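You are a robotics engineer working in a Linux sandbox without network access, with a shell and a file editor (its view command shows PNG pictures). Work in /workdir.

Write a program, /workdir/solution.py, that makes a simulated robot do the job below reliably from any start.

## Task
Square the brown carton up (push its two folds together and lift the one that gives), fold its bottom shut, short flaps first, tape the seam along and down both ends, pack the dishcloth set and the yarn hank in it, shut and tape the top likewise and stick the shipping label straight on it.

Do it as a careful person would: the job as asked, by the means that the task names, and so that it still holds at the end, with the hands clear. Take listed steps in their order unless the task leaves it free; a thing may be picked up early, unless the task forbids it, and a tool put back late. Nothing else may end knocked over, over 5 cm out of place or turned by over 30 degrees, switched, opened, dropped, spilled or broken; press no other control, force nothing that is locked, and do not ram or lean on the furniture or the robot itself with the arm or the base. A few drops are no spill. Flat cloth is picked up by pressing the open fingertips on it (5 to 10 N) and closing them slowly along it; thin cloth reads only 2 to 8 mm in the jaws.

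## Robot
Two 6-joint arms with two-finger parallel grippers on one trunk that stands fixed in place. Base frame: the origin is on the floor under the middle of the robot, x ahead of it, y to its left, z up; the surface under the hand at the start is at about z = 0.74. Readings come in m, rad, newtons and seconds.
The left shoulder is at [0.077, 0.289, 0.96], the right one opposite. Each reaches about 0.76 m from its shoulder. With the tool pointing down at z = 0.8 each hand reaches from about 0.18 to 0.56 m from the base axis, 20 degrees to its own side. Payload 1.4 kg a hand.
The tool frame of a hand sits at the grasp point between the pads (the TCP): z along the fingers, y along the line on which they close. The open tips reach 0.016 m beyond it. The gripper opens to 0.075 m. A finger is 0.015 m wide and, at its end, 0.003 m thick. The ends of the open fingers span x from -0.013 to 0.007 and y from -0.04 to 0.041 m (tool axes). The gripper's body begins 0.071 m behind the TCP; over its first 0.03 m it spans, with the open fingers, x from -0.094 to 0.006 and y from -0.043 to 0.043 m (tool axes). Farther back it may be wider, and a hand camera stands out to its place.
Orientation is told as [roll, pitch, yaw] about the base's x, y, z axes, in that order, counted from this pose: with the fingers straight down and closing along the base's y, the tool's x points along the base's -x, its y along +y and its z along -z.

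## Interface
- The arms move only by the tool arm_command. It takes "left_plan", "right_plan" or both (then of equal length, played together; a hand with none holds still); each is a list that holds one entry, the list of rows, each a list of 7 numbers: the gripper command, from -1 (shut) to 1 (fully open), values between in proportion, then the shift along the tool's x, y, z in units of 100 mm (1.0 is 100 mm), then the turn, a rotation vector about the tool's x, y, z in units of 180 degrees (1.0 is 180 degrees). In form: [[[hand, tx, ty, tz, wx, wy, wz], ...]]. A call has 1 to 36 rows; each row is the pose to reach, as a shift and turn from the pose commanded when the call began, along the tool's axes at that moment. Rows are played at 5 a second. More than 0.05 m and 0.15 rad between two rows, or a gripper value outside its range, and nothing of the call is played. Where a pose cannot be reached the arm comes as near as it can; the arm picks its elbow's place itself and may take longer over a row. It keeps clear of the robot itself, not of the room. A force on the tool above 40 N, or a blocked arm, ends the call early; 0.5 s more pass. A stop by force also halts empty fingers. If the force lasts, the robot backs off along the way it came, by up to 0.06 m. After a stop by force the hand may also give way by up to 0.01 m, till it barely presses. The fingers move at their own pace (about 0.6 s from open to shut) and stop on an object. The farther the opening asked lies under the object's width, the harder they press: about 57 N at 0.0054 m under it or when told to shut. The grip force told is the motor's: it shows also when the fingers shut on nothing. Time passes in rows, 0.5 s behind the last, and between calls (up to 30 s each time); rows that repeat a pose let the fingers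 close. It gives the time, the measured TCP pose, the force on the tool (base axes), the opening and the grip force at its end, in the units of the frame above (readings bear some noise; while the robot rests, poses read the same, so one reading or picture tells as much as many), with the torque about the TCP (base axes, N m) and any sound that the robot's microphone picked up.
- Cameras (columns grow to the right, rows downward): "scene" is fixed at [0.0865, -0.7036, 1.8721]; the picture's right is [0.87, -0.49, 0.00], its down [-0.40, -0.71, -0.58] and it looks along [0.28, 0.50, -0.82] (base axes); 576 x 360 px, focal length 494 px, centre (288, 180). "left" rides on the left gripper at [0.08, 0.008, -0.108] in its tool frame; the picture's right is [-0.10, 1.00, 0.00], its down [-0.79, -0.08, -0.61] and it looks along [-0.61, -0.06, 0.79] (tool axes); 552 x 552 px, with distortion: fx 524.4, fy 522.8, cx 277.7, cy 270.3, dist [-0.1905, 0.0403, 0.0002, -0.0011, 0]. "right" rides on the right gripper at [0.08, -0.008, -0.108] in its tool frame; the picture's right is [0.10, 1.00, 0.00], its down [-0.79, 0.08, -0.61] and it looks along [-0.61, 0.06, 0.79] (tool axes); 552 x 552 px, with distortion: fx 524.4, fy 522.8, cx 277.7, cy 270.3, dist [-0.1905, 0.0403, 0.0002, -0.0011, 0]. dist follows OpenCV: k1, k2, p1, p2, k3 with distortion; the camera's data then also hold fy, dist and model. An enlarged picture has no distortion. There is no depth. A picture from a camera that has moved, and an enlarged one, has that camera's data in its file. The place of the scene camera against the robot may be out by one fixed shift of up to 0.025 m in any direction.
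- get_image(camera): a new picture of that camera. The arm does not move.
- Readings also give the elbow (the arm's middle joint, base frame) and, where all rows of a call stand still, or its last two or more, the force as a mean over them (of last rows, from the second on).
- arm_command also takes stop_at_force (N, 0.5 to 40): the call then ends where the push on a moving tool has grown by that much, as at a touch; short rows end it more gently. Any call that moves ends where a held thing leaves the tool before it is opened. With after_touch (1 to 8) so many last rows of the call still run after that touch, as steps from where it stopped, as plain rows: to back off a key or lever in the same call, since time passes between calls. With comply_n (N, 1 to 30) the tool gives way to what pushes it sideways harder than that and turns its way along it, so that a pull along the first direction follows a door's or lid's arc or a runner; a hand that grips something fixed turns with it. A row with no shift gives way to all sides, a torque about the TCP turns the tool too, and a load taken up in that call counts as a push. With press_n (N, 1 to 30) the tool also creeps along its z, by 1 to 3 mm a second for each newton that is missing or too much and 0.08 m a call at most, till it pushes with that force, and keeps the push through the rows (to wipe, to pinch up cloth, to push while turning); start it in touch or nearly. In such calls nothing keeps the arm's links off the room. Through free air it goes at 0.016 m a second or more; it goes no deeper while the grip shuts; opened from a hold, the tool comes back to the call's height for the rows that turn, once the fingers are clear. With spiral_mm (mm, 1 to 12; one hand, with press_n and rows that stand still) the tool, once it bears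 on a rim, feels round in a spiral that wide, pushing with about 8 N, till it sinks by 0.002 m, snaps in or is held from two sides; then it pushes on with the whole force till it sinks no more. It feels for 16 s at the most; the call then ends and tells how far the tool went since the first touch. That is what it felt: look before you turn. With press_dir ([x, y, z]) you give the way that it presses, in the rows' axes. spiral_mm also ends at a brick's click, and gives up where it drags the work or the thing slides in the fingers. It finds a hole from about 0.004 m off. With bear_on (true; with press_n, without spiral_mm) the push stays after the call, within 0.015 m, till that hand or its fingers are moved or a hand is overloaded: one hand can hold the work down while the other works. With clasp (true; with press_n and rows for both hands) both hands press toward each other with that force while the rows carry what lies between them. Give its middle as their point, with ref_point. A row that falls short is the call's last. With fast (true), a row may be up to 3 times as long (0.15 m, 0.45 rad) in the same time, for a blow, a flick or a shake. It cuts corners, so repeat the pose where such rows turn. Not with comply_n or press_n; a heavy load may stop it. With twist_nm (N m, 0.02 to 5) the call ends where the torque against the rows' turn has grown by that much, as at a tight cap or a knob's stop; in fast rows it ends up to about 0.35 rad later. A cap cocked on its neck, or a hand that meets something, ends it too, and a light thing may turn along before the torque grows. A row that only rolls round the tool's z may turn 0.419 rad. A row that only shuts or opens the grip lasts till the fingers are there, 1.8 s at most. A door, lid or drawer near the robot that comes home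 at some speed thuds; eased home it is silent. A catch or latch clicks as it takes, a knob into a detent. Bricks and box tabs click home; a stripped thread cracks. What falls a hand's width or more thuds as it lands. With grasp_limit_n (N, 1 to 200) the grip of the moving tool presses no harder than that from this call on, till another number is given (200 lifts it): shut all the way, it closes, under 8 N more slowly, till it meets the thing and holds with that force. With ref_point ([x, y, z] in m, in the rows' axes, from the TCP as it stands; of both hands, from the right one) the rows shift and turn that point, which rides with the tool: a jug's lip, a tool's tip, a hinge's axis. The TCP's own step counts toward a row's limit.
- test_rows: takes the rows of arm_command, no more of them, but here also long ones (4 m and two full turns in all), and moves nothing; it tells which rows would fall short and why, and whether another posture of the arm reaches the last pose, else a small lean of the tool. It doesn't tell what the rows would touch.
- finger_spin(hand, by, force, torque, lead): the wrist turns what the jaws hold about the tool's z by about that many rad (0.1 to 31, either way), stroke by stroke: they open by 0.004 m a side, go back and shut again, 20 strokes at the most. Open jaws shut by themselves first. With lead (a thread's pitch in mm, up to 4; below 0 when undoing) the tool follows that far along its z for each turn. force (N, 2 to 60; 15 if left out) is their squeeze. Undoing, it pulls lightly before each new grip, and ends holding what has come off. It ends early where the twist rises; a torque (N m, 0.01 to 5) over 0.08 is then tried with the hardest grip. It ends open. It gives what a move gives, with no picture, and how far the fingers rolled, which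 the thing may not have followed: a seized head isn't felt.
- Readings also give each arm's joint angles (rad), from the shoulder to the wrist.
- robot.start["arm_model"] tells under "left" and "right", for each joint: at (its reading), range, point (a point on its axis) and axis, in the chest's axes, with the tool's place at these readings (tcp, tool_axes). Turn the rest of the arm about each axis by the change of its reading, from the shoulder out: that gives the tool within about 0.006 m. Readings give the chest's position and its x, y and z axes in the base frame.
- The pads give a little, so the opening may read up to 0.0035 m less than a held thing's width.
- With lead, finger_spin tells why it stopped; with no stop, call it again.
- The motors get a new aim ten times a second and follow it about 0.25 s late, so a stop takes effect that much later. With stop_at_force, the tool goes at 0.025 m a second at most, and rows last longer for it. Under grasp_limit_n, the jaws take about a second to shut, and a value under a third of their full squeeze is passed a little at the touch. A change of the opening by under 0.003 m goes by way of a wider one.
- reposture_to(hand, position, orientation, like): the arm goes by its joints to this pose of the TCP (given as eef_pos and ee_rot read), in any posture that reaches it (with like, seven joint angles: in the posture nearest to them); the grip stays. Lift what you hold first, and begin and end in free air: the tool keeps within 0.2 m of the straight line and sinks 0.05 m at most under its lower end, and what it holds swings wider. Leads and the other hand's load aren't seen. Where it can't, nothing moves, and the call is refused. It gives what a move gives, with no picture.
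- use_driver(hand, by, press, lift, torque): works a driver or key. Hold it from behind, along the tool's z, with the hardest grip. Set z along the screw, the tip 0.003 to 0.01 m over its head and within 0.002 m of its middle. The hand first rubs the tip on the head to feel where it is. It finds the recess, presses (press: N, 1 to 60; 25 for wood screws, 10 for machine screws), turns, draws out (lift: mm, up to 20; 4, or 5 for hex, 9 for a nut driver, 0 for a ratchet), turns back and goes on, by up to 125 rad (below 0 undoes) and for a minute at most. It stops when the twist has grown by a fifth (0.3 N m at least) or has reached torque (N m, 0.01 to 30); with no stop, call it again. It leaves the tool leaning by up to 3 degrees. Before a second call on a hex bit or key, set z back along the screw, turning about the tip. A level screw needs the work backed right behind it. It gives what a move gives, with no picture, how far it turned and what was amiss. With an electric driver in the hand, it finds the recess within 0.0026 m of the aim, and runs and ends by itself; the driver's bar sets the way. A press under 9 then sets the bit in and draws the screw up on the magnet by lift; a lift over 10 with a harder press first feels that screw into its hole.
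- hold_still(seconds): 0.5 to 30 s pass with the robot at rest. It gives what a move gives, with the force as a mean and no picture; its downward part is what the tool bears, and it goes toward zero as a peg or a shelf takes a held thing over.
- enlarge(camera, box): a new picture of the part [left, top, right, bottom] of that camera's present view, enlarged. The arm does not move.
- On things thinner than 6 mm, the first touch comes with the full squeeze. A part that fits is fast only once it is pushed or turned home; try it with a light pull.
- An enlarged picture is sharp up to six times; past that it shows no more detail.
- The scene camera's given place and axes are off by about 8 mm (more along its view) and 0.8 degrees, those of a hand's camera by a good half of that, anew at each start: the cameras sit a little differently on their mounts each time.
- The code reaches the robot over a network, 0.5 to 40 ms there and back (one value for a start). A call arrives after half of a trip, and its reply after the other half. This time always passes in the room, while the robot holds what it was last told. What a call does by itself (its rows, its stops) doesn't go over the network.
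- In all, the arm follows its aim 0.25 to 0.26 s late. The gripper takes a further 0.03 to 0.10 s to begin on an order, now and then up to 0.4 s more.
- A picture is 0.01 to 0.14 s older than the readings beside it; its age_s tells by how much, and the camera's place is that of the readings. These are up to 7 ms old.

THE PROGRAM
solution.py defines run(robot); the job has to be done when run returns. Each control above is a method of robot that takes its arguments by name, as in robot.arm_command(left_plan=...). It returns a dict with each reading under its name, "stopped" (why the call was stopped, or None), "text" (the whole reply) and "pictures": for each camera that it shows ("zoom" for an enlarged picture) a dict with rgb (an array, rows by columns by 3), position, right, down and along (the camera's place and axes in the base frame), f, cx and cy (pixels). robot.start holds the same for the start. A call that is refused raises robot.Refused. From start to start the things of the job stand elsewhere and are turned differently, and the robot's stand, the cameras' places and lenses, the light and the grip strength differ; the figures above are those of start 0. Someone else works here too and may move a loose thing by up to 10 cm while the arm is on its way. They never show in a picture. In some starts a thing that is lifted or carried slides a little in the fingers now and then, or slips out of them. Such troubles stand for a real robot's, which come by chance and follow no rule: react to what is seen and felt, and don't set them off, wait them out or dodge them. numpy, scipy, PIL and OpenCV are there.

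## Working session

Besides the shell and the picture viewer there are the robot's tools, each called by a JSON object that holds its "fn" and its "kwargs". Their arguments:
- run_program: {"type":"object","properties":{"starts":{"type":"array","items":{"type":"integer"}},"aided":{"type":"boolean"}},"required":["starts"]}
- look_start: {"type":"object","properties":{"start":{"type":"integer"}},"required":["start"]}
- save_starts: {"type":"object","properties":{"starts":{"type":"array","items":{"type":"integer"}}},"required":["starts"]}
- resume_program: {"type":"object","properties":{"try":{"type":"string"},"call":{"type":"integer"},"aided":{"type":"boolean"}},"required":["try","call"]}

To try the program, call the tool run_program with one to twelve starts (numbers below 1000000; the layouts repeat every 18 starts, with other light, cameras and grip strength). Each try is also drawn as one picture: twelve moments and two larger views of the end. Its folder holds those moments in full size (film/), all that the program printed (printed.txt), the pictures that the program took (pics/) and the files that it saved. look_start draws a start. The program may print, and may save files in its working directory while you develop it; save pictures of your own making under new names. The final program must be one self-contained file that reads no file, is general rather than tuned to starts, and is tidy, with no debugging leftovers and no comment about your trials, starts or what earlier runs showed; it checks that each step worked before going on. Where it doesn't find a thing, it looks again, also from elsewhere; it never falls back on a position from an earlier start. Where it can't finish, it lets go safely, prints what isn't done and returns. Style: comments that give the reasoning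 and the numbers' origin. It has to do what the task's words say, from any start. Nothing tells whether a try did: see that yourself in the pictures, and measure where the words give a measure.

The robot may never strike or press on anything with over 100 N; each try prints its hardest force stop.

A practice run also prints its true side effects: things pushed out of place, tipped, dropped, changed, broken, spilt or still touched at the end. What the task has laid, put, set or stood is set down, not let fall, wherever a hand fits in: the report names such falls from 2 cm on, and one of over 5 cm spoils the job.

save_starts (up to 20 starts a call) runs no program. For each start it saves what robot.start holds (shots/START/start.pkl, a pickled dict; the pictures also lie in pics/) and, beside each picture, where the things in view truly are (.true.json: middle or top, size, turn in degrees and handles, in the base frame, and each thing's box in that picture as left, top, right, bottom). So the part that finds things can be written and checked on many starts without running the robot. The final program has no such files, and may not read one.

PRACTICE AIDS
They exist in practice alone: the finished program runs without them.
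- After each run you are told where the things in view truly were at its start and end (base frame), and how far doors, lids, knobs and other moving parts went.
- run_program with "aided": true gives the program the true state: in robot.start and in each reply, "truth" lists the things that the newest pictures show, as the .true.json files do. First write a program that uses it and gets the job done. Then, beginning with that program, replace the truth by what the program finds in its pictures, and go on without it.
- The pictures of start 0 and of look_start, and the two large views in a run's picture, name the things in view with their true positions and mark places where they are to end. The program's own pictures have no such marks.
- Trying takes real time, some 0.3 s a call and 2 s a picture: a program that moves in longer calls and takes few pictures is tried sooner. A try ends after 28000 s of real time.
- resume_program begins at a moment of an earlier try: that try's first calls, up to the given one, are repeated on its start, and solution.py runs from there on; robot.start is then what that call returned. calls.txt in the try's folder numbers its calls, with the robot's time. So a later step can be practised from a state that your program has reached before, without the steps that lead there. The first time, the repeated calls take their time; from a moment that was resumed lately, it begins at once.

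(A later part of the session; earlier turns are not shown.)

```bash
cd /workdir && wc -l src/*.py && cat src/9_job.py && cat dev.py build.py
```

```text
   270 src/1_geometry.py
   353 src/2_arms.py
   103 src/3_things.py
   231 src/4_sight.py
   358 src/5_bench.py
   184 src/6_handling.py
   304 src/7_carton.py
   229 src/8_tape.py
   220 src/9_job.py
   192 src/x0.py
  2444 total
# ------------------------------------------------------------------- the job

def lack(distance, wanted):
    return max(wanted - distance, 0)


def facing(x, y):
    """A place for the carton, turned so that it spares both wrists alike."""
    return on_table(x, y, 75 * y)


class Job:
    def __init__(self, robot):
        self.arms = arms = Arms(robot)
        self.bench = bench = Bench(robot, arms)
        self.handling = Handling(arms, bench)
        self.carton = Carton(arms, bench)
        self.taping = Taping(arms, bench, self.handling)
        self.labelling = Labelling(arms, bench, self.handling)
        self.spot = self.open_spot = self.flat_spot = None
        self.needed = []  # the room that the carton and the left hand need
        self.wall_angle = 0

    def steps(self):
        def shutting(face, height):
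            return [(f"folding the {face}'s short flaps", partial(self.fold_short_flaps, height)),
                    (f"folding the {face}'s long flaps", partial(self.fold_long_flaps, height)),
                    ("turning the carton for the gun", partial(self.turn, height, TAPING_YAW)),
                    (f"taping the {face}", partial(self.tape, height)),
                    (f"checking the {face}'s tape", partial(self.check_tape, height))]

        return [
            ("finding the things", self.plan),
            ("laying the flat carton ready", self.lay_ready),
            ("squaring the carton up", self.square_up),
            ("turning it bottom up", partial(self.tumble, HINGE, TUBE, standing(BOTTOM_UP))),
            *shutting("bottom", BOTTOM_UP),
            ("laying it on its side", partial(self.tumble, TUBE, HINGE, lying_shut())),
            ("turning it top up", partial(self.tumble, HINGE, TOP_UP / 2, standing(TOP_UP))),
            ("packing the dishcloth set", partial(self.pack, CLOTHS, -1)),
            ("packing the yarn hank", partial(self.pack, YARN, 1)),
            *shutting("top", TOP_UP),
            ("sticking the label on", self.label)]

    def attempt(self, step, tries=3):
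        """Do a step; after a setback, draw back, look, and do it again."""
        try:
            step()
        except Setback as setback:
            print("Setback:", setback)
            dbg('SETBACK', where_of(setback), setback, true())  # dev
            if tries == 1:
                raise
            self.let_go()
            if self.spot is not None:
                self.bench.see_carton()
            self.attempt(step, tries - 1)

    def let_go(self):
        """Take the hands off the work and lay down what they hold."""
        for hand in (RIGHT, LEFT):
            self.arms.back_off(hand)
        self.handling.find_what_slipped()
        if self.arms.load[RIGHT] is GUN_LOAD:
            self.taping.put_gun_back()
        if self.handling.held:
            self.handling.set_down(self.needed)

    def _air(self, points, names=(GUN, LABEL, "leaflet")):
        return min(block.distance(points).min()
                   for name in names for block in self.arms.room[name])

    def _choose_spot(self):
        """Where the carton is to be shut and taped: as near as the table, the
        gun, the feeder and the leaflet allow to (0.42, -0.02), where both
        arms have the most to spare in their joints."""
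        def cost(spot):
            point = spot[:3, 3]
            x, y, _ = point
            crowding = (lack(self._air(point, [GUN]), 0.16) + lack(self._air(point, [LABEL]), 0.2)
                        + lack(self._air(point, ["leaflet"]), 0.18) + lack(x, 0.42) / 2
                        + lack(x - self.bench.near_edge, 0.115))
            return 5 * crowding + np.hypot(x - 0.42, y + 0.02)
        spots = [facing(x, y) for x, y in product(
            np.arange(0.36, 0.52, 0.01), np.arange(-0.12, 0.13, 0.01))]
        self.spot = min(spots, key=cost)
        # To reach into it from above, the left arm needs it a little nearer.
        self.open_spot = facing(max(self.spot[0, 3] - 0.02, 0.395), max(self.spot[1, 3], 0.05))

    def _choose_flat_spot(self):
        """Where the flat carton is to be opened: near the spot, with room for
        the right hand beside it."""
        outline = corners(np.r_[-TUBE:TUBE:7j], np.r_[FOLD:END:7j], (0,))

        def cost(frame):
            hand = self.carton.at_right_fold(frame, 10, 0, 0.02)
            gap = self.arms.gaps(RIGHT, joints_of(RIGHT, hand)[0], 0,
                                 (FLAT, CLOTHS, YARN, "table", "arm")).min()
            crowding = (lack(self._air(apply(frame, outline)), 0.025) + lack(gap, 0.02)
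                        + lack(frame[0, 3] - self.bench.near_edge, 0.1))
            return 8 * crowding + apart(frame, at(y=0.08) @ self.spot)
        self.flat_spot = min((on_table(x, y) for x, y in product(
            np.arange(0.34, 0.53, 0.015), np.arange(-0.05, 0.25, 0.015))), key=cost)

    def plan(self):
        self.bench.survey()
        self._choose_spot()
        self._choose_flat_spot()
        dbg('spots', xy(self.spot), xy(self.open_spot), xy(self.flat_spot))  # dev

    def make_room(self, flat_spot):
        """Move the items out of the way of the carton and the left hand."""
        self.needed = [Block(self.spot, (-0.14, -0.14, 0), (0.14, 0.14, 0.1)),
                       Block(self.open_spot, (-TUBE, -END, 0), (TUBE, 0.16, 0.1)),
                       Block(flat_spot, (-TUBE, FOLD, 0), (TUBE, 0.19, 0.1)),
                       Block(flat_spot, (-0.02, 0, 0), (0.1, 0.28, 0.1))]
        for name in (CLOTHS, YARN, CLOTHS):  # the first may have waited for the second's place
            points = self.arms.room[name][0].points(7)
            if min(block.distance(points).min() for block in self.needed) < 0.005:
                self.handling.take_item(name, ANY_GRASP)
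                self.handling.set_down(self.needed)

    def lay_ready(self):
        self.make_room(self.flat_spot)
        for _ in range(6):
            self.bench.locate(FLAT)
            frame = self.bench.carton
            if apart(frame, self.flat_spot) < 0.02 and abs(yaw_of(frame)) < 6:
                return
            self.carton.slide(self.flat_spot)
        raise Setback("the flat carton did not slide")

    def square_up(self):
        for _ in range(6):
            if self.wall_angle < 6:
                self.lay_ready()
            self.make_room(self.bench.carton)
            if self.wall_angle < 20:
                self.carton.push_folds_together()
            else:
                self.carton.fold_over(self.wall_angle)
            self.wall_angle, = self.bench.see_carton(tube, (30 if self.wall_angle < 20 else 88,))
            if 78 < self.wall_angle < 102:
                return
        raise Setback("the carton did not stay square")

    def tumble(self, height, new_height, shape):
        self.carton.carry(self.open_spot, height, new_height)
        self.bench.note_carton(self.open_spot, shape)
        self.bench.see_carton()

    def bring(self, goal, height):
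        """Carry the standing carton to a frame, unless it is there."""
        for _ in range(3):
            off = inverse(goal) @ self.bench.carton
            if apart(off, at()) < 0.018 and abs(yaw_of(off)) < 5:
                break
            self.carton.carry(goal, height - 0.04)
            self.bench.note_carton(goal, self.bench.shape)
            self.bench.see_carton()

    def turn(self, height, yaw):
        self.bring(self.spot @ rz(yaw), height)

    def fold_short_flaps(self, height):
        self.bring(self.open_spot, height)
        self.carton.fold_short_flaps(height)
        self.bench.see_carton(partial(standing, height, 68))

    def fold_long_flaps(self, height):
        self.bring(self.open_spot, height)
        self.carton.fold_long_flaps(height)
        self.bench.see_carton(partial(standing, height, 87, 52, 52))

    def tape(self, height):
        top = self.bench.carton @ at(z=height)
        self.taping.hold_shut(top)
        self.bench.note_carton(self.bench.carton, standing(height, 90, 90, 90))
        self.taping.take_gun()
        self.taping.lay(top)
        self.taping.put_gun_back()
        self.bench.see_carton()

    def check_tape(self, height):
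        self.turn(height, 0)
        if not self.taping.covered(self.bench.carton @ at(z=height)):
            self.turn(height, TAPING_YAW)
            self.tape(height)
            raise Setback("the tape had a gap, and another strip has been laid")

    def pack(self, name, side):
        if not self.handling.within_reach(name, UPRIGHT_GRASP):
            self.handling.take_item(name, ANY_GRASP)
            self.handling.set_down([])
        self.bring(self.open_spot, TOP_UP)
        self.handling.pack(name, side)
        self.bench.see_carton()

    def label(self):
        spin, goal = self.labelling.plan(self.spot)
        self.bring(goal, TOP_UP)
        self.labelling.lay(spin)
        self.labelling.press_on()
        self.bench.see_carton()


def run(robot):
    job = Job(robot)
    steps = job.steps()
    try:
        while steps:
            job.attempt(steps[0][1])
            del steps[0]
        print("The carton is packed, taped and labelled.")
    except (Setback, robot.Refused):
        print("Not done:", "; ".join(what for what, _ in steps))
        with suppress(Setback, robot.Refused):
            job.let_go()




# ======================= dev harness (not part of the solution) ==============
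import pickle, builtins, traceback, time, base64, zlib, io
np.set_printoptions(precision=3, suppress=True, linewidth=200)
_out = open('out.txt', 'w')
class Spy:
    def __init__(s, robot, n):
        s.r, s.n, s.start, s.Refused, s.truth, s.log, s.t = robot, n, robot.start, robot.Refused, {}, [], 0
        s.note('start', robot.start)
    def note(s, name, r):
        for t in r.get('truth') or []: s.truth[t['name'].replace('brown carton ', '')] = gauged(dict(t, n=s.n))
        s.t = r.get('t', s.t)
        s.log.append((s.n, name, where(), {k: v for k, v in r.items() if k not in ('pictures', 'arm_model')}))
        for k, v in r.items():
            if 'out of reach' in k or (k in ('stopped', 'heard') and v): dbg('!!', where(), k[:22], str(v)[:130])
    def __getattr__(s, name):
        def call(**k):
            s.n += 1
            try: r = getattr(s.r, name)(**k)
            except s.Refused as e: dbg('REFUSED', name, where(), e); raise
            s.note(name, r); return r
        return call
JOB = None
def gauged(t):
    G = getattr(JOB, 'gauge', None)
    if G is not None:
        if 'centre' in t: t['centre'] = apply(G, t['centre']).round(3).tolist()
        if 'handles' in t: t['handles'] = apply(G, t['handles']).round(3).tolist()
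        if t.get('yaw') is not None: t['yaw'] = round(float(t['yaw'] + yaw_of(G)), 1)
    return t
def find_gauge(job):
    P = [(t['handles'][0][:2] if 'handles' in t else t['centre'][:2], f[:2, 3]) for n, f in job.bench.place.items() if (t := SPY.truth.get({GUN: 'red tape gun', LABEL: 'shipping label', FLAT: 'brown carton'}.get(n, n)))]
    if len(P) < 2: return
    a, b = (np.array(P) @ (1, 1j)).T; w = np.vdot(a - a.mean(), b - b.mean()); w /= abs(w); s = b.mean() - w * a.mean(); job.gauge = at(s.real, s.imag) @ rz(np.degrees(np.angle(w)))
    dbg('gauge', np.round(1000 * (b.mean() - a.mean())), np.degrees(np.angle(w)), 'res', (1000 * (b - w * a - s)).round())
    for t in SPY.truth.values(): gauged(t)
def where():
    return '>'.join(f'{f.name}:{f.lineno}' for f in traceback.extract_stack() if f.filename == traceback.extract_stack()[-1].filename and f.lineno < DEV0 and f.name not in ('_play', 'move', '_command'))[-70:]
SPY = None
def where_of(e): return '>'.join(f'{f.name}:{f.lineno}' for f in traceback.extract_tb(e.__traceback__) if f.lineno < DEV0 and f.name not in ('_play', 'move', '_run', 'attempt'))
def inhand(hand, name, hold):
    v = JOB.bench.look(hand); t = true(name); F = JOB.arms.pose(hand) @ inverse(hold)
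    if not hasattr(v, 'rgb'): return
    T = SPY.truth.get({'tape gun': 'red tape gun'}.get(name, name))
    dbg('inhand', name, JOB.arms.opening(hand), *([(1000 * apply(inverse(F), p)).round() for p in [T['centre']] + T.get('handles', [])] + [t[-1]] if T else []))
    snap('inhand', v, *[(F, l[1]) for l in THINGS[name].looks], extra=(name,))
def dbg(*a): builtins.print(f'[{SPY.n if SPY else 0}]', *[round(x, 4) if isinstance(x, (float, np.floating)) else x for x in a], file=_out, flush=True)
def xy(f): return None if f is None else (round(float(f[0, 3]), 3), round(float(f[1, 3]), 3), round(float(yaw_of(f)), 1))
def true(name='carton'):
    T = SPY.truth
    if name == 'carton':
        c = T.get('brown carton', {}); now = lambda k: round(T[k]['now']) if T.get(k, {}).get('n') == SPY.n else '-'
        m = [T[k]['centre'] for k in ('left wall', 'right wall') if T.get(k, {}).get('n') == SPY.n]
        mid = None if len(m) < 2 else (*np.mean(m, 0).round(3).tolist(), round(float(np.degrees(np.arctan2(m[1][0] - m[0][0], m[0][1] - m[1][1]))), 1))
        ws = [w for w in (now('left wall'), now('right wall')) if w != '-'] or ['-']
        return ('T ' + (f"mid{mid} " if mid else '') + (f"fw{c['centre']}{c['yaw']:.0f} t{c.get('tilt')} " if c.get('n') == SPY.n else '') + f"wall {ws[0]} " + ' '.join(e[0] + str([now(f'{k} {e} flap') for k in ('left', 'right', 'front', 'back')]).replace("'", '') for e in ('bottom', 'top'))).replace(', ', ',').replace('(0.', '(.').replace('[0.', '[.').replace(',0.', ',.')
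    t = T.get({'tape gun': 'red tape gun', 'label': 'shipping label'}.get(name, name))
    return t and ('T', t['handles'][0] if 'handles' in t else t['centre'], t['yaw'], t['tilt'], '' if t['n'] == SPY.n else 'old')
def snap(tag, view, *overlays, extra=None):
    im = view.rgb[..., ::-1].copy()
    for frame, shape in overlays:
        for p in shape: cv2.polylines(im, [cv2.convexHull(np.int32(np.clip(view.pixels(apply(frame, p)), -9999, 9999)))], True, (0, 255, 255), 1)
    cv2.imwrite(f'dbg_{SPY.n:03d}_{tag}.jpg', im)
    pickle.dump(dict(args=view.args, open=view.open > 0, extra=extra, truth=SPY.truth, n=SPY.n, reply=[l[3] for l in SPY.log if 'left_eef_pos' in l[3]][-1], frames=[o[0] for o in overlays]), open(f'dbg_{SPY.n:03d}_{tag}.pkl', 'wb'))
def _patch(cls, name):
    def deco(f):
        old = getattr(cls, name); setattr(cls, name, lambda s, *a, **k: f(old, s, *a, **k))
    return deco
@_patch(View, '__init__')
def _(old, s, p, *a):
    old(s, p, *a); s.rgb = p['rgb'].copy(); s.args = (p, np.copy(a[0]), a[1])
    if 'dist' in p:
        K = np.diag([p['f'], p['fy'], 1.]); K[:2, 2] = s.centre; s.rgb = cv2.undistort(s.rgb, K, np.array(p['dist'], float))
@_patch(View, 'settle')
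def _(old, s, name, *a):
    f = old(s, name, *a); dbg('find', name, 'hand' if s.size[0] > 400 else 'scene', xy(f), str(true(name))[:75])
    snap('find_' + name[:4], s, *([(f, l[1]) for l in THINGS[name].looks] if f is not None else []), extra=(name, *a)); return f
_warned = set()
@_patch(Arms, '_command')
def _(old, s, hand, pose, push):
    q, m = s.solve(hand, pose)
    if m < -.03 and (SPY.n // 10, where(), hand) not in _warned: _warned.add((SPY.n // 10, where(), hand)); dbg('WARN reach', where(), hand, q.round(2), m)
    return old(s, hand, pose, push)
@_patch(Arms, '_route')
def _(old, s, hand, goal, opening):
    t = time.process_time(); r = old(s, hand, goal, opening); g = s.gaps(hand, r, opening)
    names = [n for n, b in s.room.items() for _ in b] + ['beam', 'arm']; ends = s.gaps(hand, np.array([s.joints(hand), goal]), opening).min(0)
    bad = np.minimum(ends, .02) - g.min(0)
    if bad.max() > .006 or g.min() < 0: i = g.min(0).argmin(); dbg('WARN route', where(), hand, names[i], g.min(), 'ends', ends[i], len(r), time.process_time() - t)
    return r
@_patch(Arms, 'choose')
def _(old, s, hand, options, poses_of, opening=None, touching=(), *a, **k):
    t = time.process_time(); o = old(s, hand, options, poses_of, opening, touching, *a, **k); q = joints_of(hand, poses_of(*o))[0]; m = s.solve(hand, poses_of(*o))[1]; g = s.gaps(hand, q, opening, touching)
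    names = [n for n, b in s.room.items() for _ in b] + ['beam', 'arm']
    dbg('WARN' if min(m.min() / .3, g.min() / AIR) < .15 else '', 'choose', where().split('>')[-1], hand[0], [round(float(v), 3) if np.ndim(v) == 0 else xy(np.reshape(v, (-1, 4, 4))[-1]) for v in o], 'spare %.2f gap %.3f' % (m.min(), g.min()), names[g.reshape(-1, g.shape[-1]).min(0).argmin()], '%.1fs' % (time.process_time() - t)); return o
@_patch(Arms, '_play')
def _(old, s, commands, **o):
    import re
    w = where()
    if o or not (WATCH and re.search(WATCH[0], w)): return old(s, commands, **o)
    k = int(WATCH[1])
    for i in range(0, len(commands), k):
        try: played = old(s, commands[i:i + k])
        finally:
            b = JOB.bench
            for cam in WATCH[2:] or ['scene']:
                v = b.zoom(b.carton[:3, 3] + (0, 0, .1), .5) if cam == 'scene' else b.look(cam)
                cv2.imwrite(f'w_{SPY.n:03d}.jpg', v.rgb[..., ::-1])
            dbg('w', w.split('>')[-1], *[f"{h[0]}{(1000 * s.tips(h, b.carton)).round().astype(int)}{np.round(s.reply[h + '_force']).astype(int)}".replace('  ', ' ').replace('  ', ' ') for h in SIDE], true())
        if s.reply['stopped'] or played < k: return i + played
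    return len(commands)
class _P(pickle.Pickler):
    def persistent_id(s, o): return 'robot' if o is SPY else o.__name__ if isinstance(o, type) and globals().get(o.__name__) is o else None
class _U(pickle.Unpickler):
    def persistent_load(s, k): return SPY if k == 'robot' else globals()[k]
def run(robot):
    global SPY, JOB
    if STATE:
        n, first, blob = pickle.loads(zlib.decompress(base64.b64decode(STATE))); SPY = Spy(robot, n)
        job = _U(io.BytesIO(blob)).load(); job.arms.reply = robot.start
    else: SPY = Spy(robot, 0); first = 0; job = Job(SPY)
    JOB = job
    try:
        for i, (what, step) in enumerate(job.steps()):
            if i < first: continue
            if i > first:
                SPY.hold_still(seconds=.5); f = io.BytesIO(); sc = job.bench.scene; keep = sc.__dict__; rp = job.arms.reply
                sc.__dict__ = {k: v for k, v in keep.items() if k != 'args' and np.size(v) < 99}; job.arms.reply = None; _P(f).dump(job); sc.__dict__ = keep; job.arms.reply = rp
                open(f'ck{i}', 'wb').write(base64.b64encode(zlib.compress(pickle.dumps((SPY.n, i, f.getvalue())))))
            dbg('== STEP', i, what, 't', SPY.t, 'cpu %.0f' % time.process_time())
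            if i > LAST: break
            job.attempt(step)
            if i == 0: find_gauge(job)
        dbg('== DONE t', SPY.t, true())
    except Exception as e: dbg('== FAILED', repr(e), true(), '' if isinstance(e, Setback) else traceback.format_exc()[-900:])
    finally: pickle.dump(SPY.log, open('log.pkl', 'wb'))
"""build.py final | build.py [last step] [checkpoint file]; lines ending in '# dev' are dropped from the final build"""
import sys,glob,os
src=''.join(open(f).read() for f in sorted(glob.glob('src/[0-9]_*.py')))
if sys.argv[1:]==['final']:
    src=''.join(l for l in src.splitlines(True) if not l.rstrip().endswith('# dev')).rstrip()+'\n'
else:
    last=int(sys.argv[1]) if len(sys.argv)>1 else 99
    src+=f"DEV0={src.count(chr(10))+1};LAST={last};WATCH={os.environ.get('W','').split()};STATE={open(sys.argv[2]).read() if len(sys.argv)>2 else None!r}\n"+open('dev.py').read()+(open(os.environ['X']).read() if 'X' in os.environ else '')
compile(src,'solution.py','exec');open('solution.py','w').write(src)
# static check: undefined globals and unknown attributes
import dis,builtins,types,ast,os,numpy,cv2
def walk(c):
    yield c
    for k in c.co_consts:
        if isinstance(k,types.CodeType): yield from walk(k)
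top=compile(src,'solution.py','exec');ins=[(c,i) for c in walk(top) for i in dis.get_instructions(c)]
G={i.argval for c,i in ins if i.opname in('STORE_NAME','STORE_GLOBAL')}|set(dir(builtins))|{'__annotations__'}
from scipy.spatial.transform import Rotation
from scipy.spatial import cKDTree
A=G|{i.argval for c,i in ins if i.opname=='STORE_ATTR'}|{n.target.id for n in ast.walk(ast.parse(src)) if isinstance(n,ast.AnnAssign)}
for o in (numpy,numpy.ndarray,numpy.linalg,numpy.random,numpy.random.Generator,cv2,dict,list,set,str,Rotation,cKDTree): A|=set(dir(o))
A|=set('arm_command reposture_to get_image enlarge hold_still test_rows Refused x fun detectAndCompute pt knnMatch queryIdx trainIdx dump'.split())
N=src.count('\n',0,src.find('DEV0=')) if 'DEV0=' in src else 1e9
for c,i in ins:
    if c.co_firstlineno<N and i.positions.lineno and i.positions.lineno<N and (i.opname in('LOAD_GLOBAL','LOAD_NAME') and i.argval not in G or i.opname in('LOAD_ATTR','LOAD_METHOD') and i.argval not in A): print('UNKNOWN',i.argval,c.co_name,i.positions.lineno)
```

```bash
cd /workdir && cat src/8_tape.py
```

```text
# --------------------------------------------------------------- tape and label

def gun_way(skew=0, roll=0):
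    """Down to the handle next to the roll, where the gun's weight has the least
    lever, and tilted so that the wrist stays above the robot's beam while taping.
    A wrist that cannot turn far enough takes it askew, and a hand that is close
    to the beam leans away from that; the jaws then set the gun straight."""
    line = at(0.036, 0, 0.029) @ rx(roll)
    return [line @ tool_at(0, 0, z - 0.008, spin=180 + skew) @ ry(13) for z in (HOVER, 0)]


GUN_HOLD = gun_way()[-1]
GUN_GRASP = Grasp([(abs(skew) / 12 + abs(roll) / 30, gun_way(skew, roll))
                   for skew, roll in product(range(0, -25, -4), range(-20, 6, 5))],
                  0.05, (0.017, 0.029), FULL_GRIP)
GUN_LOAD = Load(
    place_balls(inverse(GUN_HOLD), [
        (-0.048, 0, 0.029, 0.017), (-0.015, 0, 0.029, 0.017), (*ROLL, ROLL_RADIUS),
        (0.2, -0.02, 0.029, 0.03), (*ROLLER[:2], 0.012, 0.014), (*ROLLER[:2], 0.046, 0.014)]),
    4.5, *apply(inverse(GUN_HOLD), [(0.096, 0.015, 0.025), ROLLER]))
TAPING_YAW = 56  # with the seam along the robot's y, the arms would cross
DOWN_THE_END = 0.062  # the leaflet shows the tape half way down the end walls
ON_WALL = END + ROLLER_RADIUS


class Taping:
    """Runs the gun from the right end wall over the seam to the left one,
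    while the left hand holds first the flaps and then the carton."""

    def __init__(self, arms, bench, handling):
        self.arms, self.bench, self.handling = arms, bench, handling

    def take_gun(self):
        arms = self.arms
        self.handling.take(GUN, GUN_GRASP)
        arms.load[RIGHT] = GUN_LOAD
        inhand(RIGHT, GUN, GUN_HOLD)  # dev
        arms.move({RIGHT: raised(arms.aim[RIGHT], HOVER)}, speed=0.06)

    def put_gun_back(self):
        """Lay it where it was, as nearly as the wrist turns and the beam allows."""
        def poses(skew, ahead):
            pose = at(ahead) @ self.bench.place[GUN] @ at(0.09) @ rz(skew) @ at(-0.09) @ GUN_HOLD
            return [raised(pose, HOVER), pose]

        arms, options = self.arms, product(range(0, -25, -2), (0, 0.012, 0.024))
        above, down = poses(*arms.choose(RIGHT, options, poses, GUN_GRASP.opening, ("table",),
                                         lambda skew, ahead: abs(skew) / 12 + 20 * ahead))
        arms.travel(RIGHT, above)
        inhand(RIGHT, GUN, GUN_HOLD)  # dev
        arms.move({RIGHT: down}, {RIGHT: (0, 0, -2)}, speed=0.05)
        self.handling.release(RIGHT, GUN_GRASP.opening)
        arms.move({RIGHT: above})
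        self.bench.note(GUN, down @ inverse(GUN_HOLD))

    @staticmethod
    def rolling(top, y, z, tilt=0):
        """The hand's pose with the roller at a place and the gun hanging above
        it, its handle tilted ahead."""
        return top @ at(0, y, z) @ rx(-tilt) @ rz(180) @ ry(90) @ inverse(at(*ROLLER)) @ GUN_HOLD

    @staticmethod
    def on_seam(top, rise=0.0):
        return top @ from_end(LEFT, 0, 0.07, rise, 38, camera=-1)

    @staticmethod
    def beside_seam(top, rise=0.0):
        return top @ from_end(LEFT, 0.056, 0.02, rise, 20, -25, camera=-1)

    def hold_shut(self, top):
        """Press both long flaps down. The fingers close as the points under
        them near each other, and end just outside the tape's width."""
        arms = self.arms
        arms.travel(LEFT, self.on_seam(top, 0.08), WIDE)
        self.bench.confirm_carton()
        for rise, force, opening in ((0.035, 2, WIDE), (0.015, 12, 0.064), (0, 16, 0.054)):
            arms.move({LEFT: self.on_seam(top, rise)}, {LEFT: (0, 0, -force)},
                      {LEFT: opening}, speed=0.04)
            dbg('hold', arms.tips(LEFT, top), true())  # dev
        if abs(arms.tips(LEFT, top)[2]) > 0.016:
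            raise Setback("the flaps did not lie flat")

    def lay(self, top):
        arms, radius = self.arms, ROLLER_RADIUS

        def roll(*stops, dwell=0.0):
            """Each stop is y, z, the tilt, and the push along y and z."""
            arms.move({RIGHT: [self.rolling(top, *stop[:3]) for stop in stops]},
                      {RIGHT: [along(top, 0, *stop[3:]) for stop in stops]},
                      speed=0.035, dwell=dwell)
            self.bench.zoom(top[:3, 3], .4); dbg('roll', stops[-1], apply(inverse(top) @ arms.pose(RIGHT), GUN_LOAD.contact), top[:3, :3].T @ arms.reply['right_force'])  # dev

        arms.travel(RIGHT, self.rolling(top, -ON_WALL - 0.03, -DOWN_THE_END))
        inhand(RIGHT, GUN, GUN_HOLD)  # dev
        roll((-ON_WALL, -DOWN_THE_END, 0, 0, 0), (-ON_WALL, -DOWN_THE_END, 0, 5, 0), dwell=0.6)
        # The push is stored in the soft arm, so it has to be gone before an edge.
        roll((-ON_WALL, -0.012, 0, 5, 0), (-ON_WALL, -0.004, 0, 0, 0),
             (-ON_WALL, radius + 0.006, 0, 0, 0), (-END + 0.012, radius + 0.006, 0, 0, 0))
        roll((-END + 0.012, radius, 0, 0, -8), (-0.04, radius, 0, 0, -8))
        arms.move(push={LEFT: 0.0})
        arms.move({LEFT: [self.on_seam(top, 0.03), self.beside_seam(top, 0.03)]}, jaws={LEFT: 0})
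        arms.move({LEFT: self.beside_seam(top)}, {LEFT: (0, 0, -14)}, speed=0.05)
        roll((0.02, radius, 15, 0, -8), (END - 0.035, radius, 52, 0, -8))
        roll((END - 0.008, radius, 52, 0, -5), (END, radius, 52, 0, -2),
             (ON_WALL, 0, 52, 0, 0), (ON_WALL, -0.024, 52, 0, 0))
        roll((ON_WALL, -0.024, 52, -5, 0), (ON_WALL, -DOWN_THE_END, 52, -5, -1))
        # Tilted back to 40 degrees or less, the gun sets its blade on the tape.
        roll((ON_WALL + 0.004, -DOWN_THE_END, 30, -4, 0))
        roll((ON_WALL + 0.004, -DOWN_THE_END, 35, 0, 0), (ON_WALL + 0.025, -0.05, 40, 0, 0),
             (ON_WALL + 0.025, 0.02, 42, 0, 0), (ON_WALL, 0.06, 25, 0, 0))
        arms.move(push={LEFT: 0.0})
        arms.move({LEFT: self.beside_seam(top, 0.06)})

    def covered(self, top):
        """Whether each hand's camera sees tape down its end wall and along its
        half of the seam: tape is a deeper orange than the board beside it."""
        arms, across, contrasts = self.arms, np.linspace(-0.07, 0.07, 29), []
        for hand, side in SIDE.items():
            arms.travel(hand, top @ from_end(hand, 0.02, 0.15, 0.05, 25, 15, -1), WIDE)
            view = self.bench.look(hand)
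            lines = np.array([corners(across, (side * y,), (z,)) for y, z in (
                (END, -0.03), (END, -0.015), (0.095, 0), (0.055, 0), (0.015, 0))])
            orange = view.sample(view.red + view.yellow, apply(top, lines))
            contrasts += list(np.median(orange[:, abs(across) < 0.018], 1)
                              - np.percentile(orange[:, abs(across) > 0.038], 65, 1))
            snap('tape', view, (top, lines))  # dev
        dbg('tape', np.array(contrasts))  # dev
        return True  # dev
        return min(contrasts) > 0.12


def label_hold(spin, lean=62):
    """One finger over and one under the edge that stands out of the feeder."""
    return tool_at(-LABEL_LONG + 0.001, 0, 0.002, lean=lean, spin=spin)


def label_way(spin):
    return [at(x, 0, LABEL_HIGH + z) @ label_hold(spin)
            for x, z in ((-0.035, 0.06), (-0.03, 0), (0, 0))]


LABEL_SHEET = corners((-LABEL_LONG, LABEL_LONG), (-LABEL_BROAD, LABEL_BROAD), (0,))
# For either way round that the hand may hold the label, the carton's turn at
# which the wrist can lay it lengthwise.
LABELLING_YAW = {-90: 0, 90: -27}


class Labelling:
    """Sticks the label on as the leaflet shows it: lengthwise, on the near
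    half of the top."""

    def __init__(self, arms, bench, handling):
        self.arms, self.bench, self.handling = arms, bench, handling

    def plan(self, spot):
        """Which way round to hold the label, and where near a spot the carton
        has to stand for that, out of the hand's way to the feeder."""
        def poses(spin):
            return self.bench.place[LABEL] @ label_way(spin)

        arms, (block,) = self.arms, self.arms.room.pop(FLAT)
        spin, = arms.choose(RIGHT, product(LABELLING_YAW), poses, 0.03, (LABEL, "arm"),
                            lambda spin: spin / 400)
        arms.room[FLAT] = [block]
        balls = arms.bulk(RIGHT, joints_of(RIGHT, poses(spin))[0], 0.03)
        goals = [at(y=y) @ spot @ rz(LABELLING_YAW[spin]) for y in np.arange(0, 0.09, 0.02)]
        return spin, max(goals, key=lambda goal: min(
            Block(goal, block.low, block.high).gap(balls).min(), 0.012))

    @property
    def place(self):
        return self.bench.carton @ at(-0.02, 0, TOP_UP) @ rz(90)

    def pressing(self, x, rise=0.0):
        half_turn = rz(-90 - yaw_of(self.bench.carton) / 2)  # spares the wrist
        return self.place @ at(x) @ half_turn @ from_end(LEFT, 0, 0, rise, 25, 15, -1)

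    def skew_in_hand(self, rise):
        """How the hanging label is turned between the pads, which slope at 32
        degrees. Its weight bends it some 13 degrees more."""
        def sheet(droop):
            return [[apply(ry(droop) @ at(LABEL_LONG), LABEL_SHEET)]]

        view, pads = self.bench.look(LEFT), at(-LABEL_LONG) @ ry(32)
        frame, white = self.place @ at(z=rise) @ pads, view.colour("white")
        seen, droop = view.fit(frame, sheet, [white], (13,))
        dbg('skew', xy(inverse(frame) @ seen), droop, view.overlap(seen, sheet(*droop)[0], white), true(LABEL), xy(self.bench.carton)); snap('held', view, (seen, sheet(*droop)[0]))  # dev
        if view.overlap(seen, sheet(*droop)[0], white) < 0.5:
            raise Setback("the label is not in the fingers")
        return pads @ rz(yaw_of(inverse(frame) @ seen)) @ inverse(pads)

    def lay(self, spin):
        """The right hand lowers the label till its far end lies on the top,
        and lets go once the left one has pressed that end on."""
        arms, bench, skew = self.arms, self.bench, at()

        def laying(x, rise):
            return self.place @ at(x, 0, rise) @ inverse(skew) @ label_hold(spin, 58)

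        hold = self.handling.take(LABEL, Grasp([(0, label_way(spin))], 0.03, (-1, 0.004), FULL_GRIP))
        bench.note(LABEL, bench.place[LABEL])  # the feeder stays
        arms.move({RIGHT: bench.place[LABEL] @ at(-0.02, 0, 0.1) @ hold}, speed=0.05)
        arms.load[RIGHT] = Load([(0, 0, 0.065, 0.05)])
        arms.travel(LEFT, self.pressing(0.13, 0.1), WIDE)
        arms.travel(RIGHT, laying(0, 0.1))
        bench.confirm_carton()
        skew = self.skew_in_hand(0.1)
        arms.move({RIGHT: [laying(0, 0.1), laying(0, 0.018)]}, jaws={LEFT: 0.04}, speed=0.03)
        bench.look(LEFT); dbg('laid', true(LABEL))  # dev
        arms.move({LEFT: [self.pressing(0.03, 0.03), self.pressing(0.03)]},
                  {LEFT: [(0, 0, 0), (0, 0, -6)]}, speed=0.05, dwell=0.6)
        self.handling.release(RIGHT, 0.015)
        arms.move({RIGHT: [laying(-0.045, 0.033), laying(-0.07, 0.07)]}, speed=0.04)

    def press_on(self):
        arms, bench = self.arms, self.bench
        for x in (0.0, -0.04, 0.04):
            arms.move({LEFT: [arms.aim[LEFT], raised(arms.aim[LEFT], 0.025), self.pressing(x, 0.025)]})
            arms.move({LEFT: self.pressing(x)}, {LEFT: (0, 0, -8)}, speed=0.05, dwell=0.6)
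        arms.move({LEFT: [arms.aim[LEFT], raised(arms.aim[LEFT], 0.06)]})
        view = bench.carton_view()
        view.open[:] = 1
        white = view.colour("white")
        seen, _ = view.fit(self.place, lambda: [[LABEL_SHEET]], [white])
        dbg('label', xy(inverse(self.place) @ seen), view.overlap(seen, [LABEL_SHEET], white), true(LABEL), true()); snap('label', view, (seen, [LABEL_SHEET]))  # dev
```

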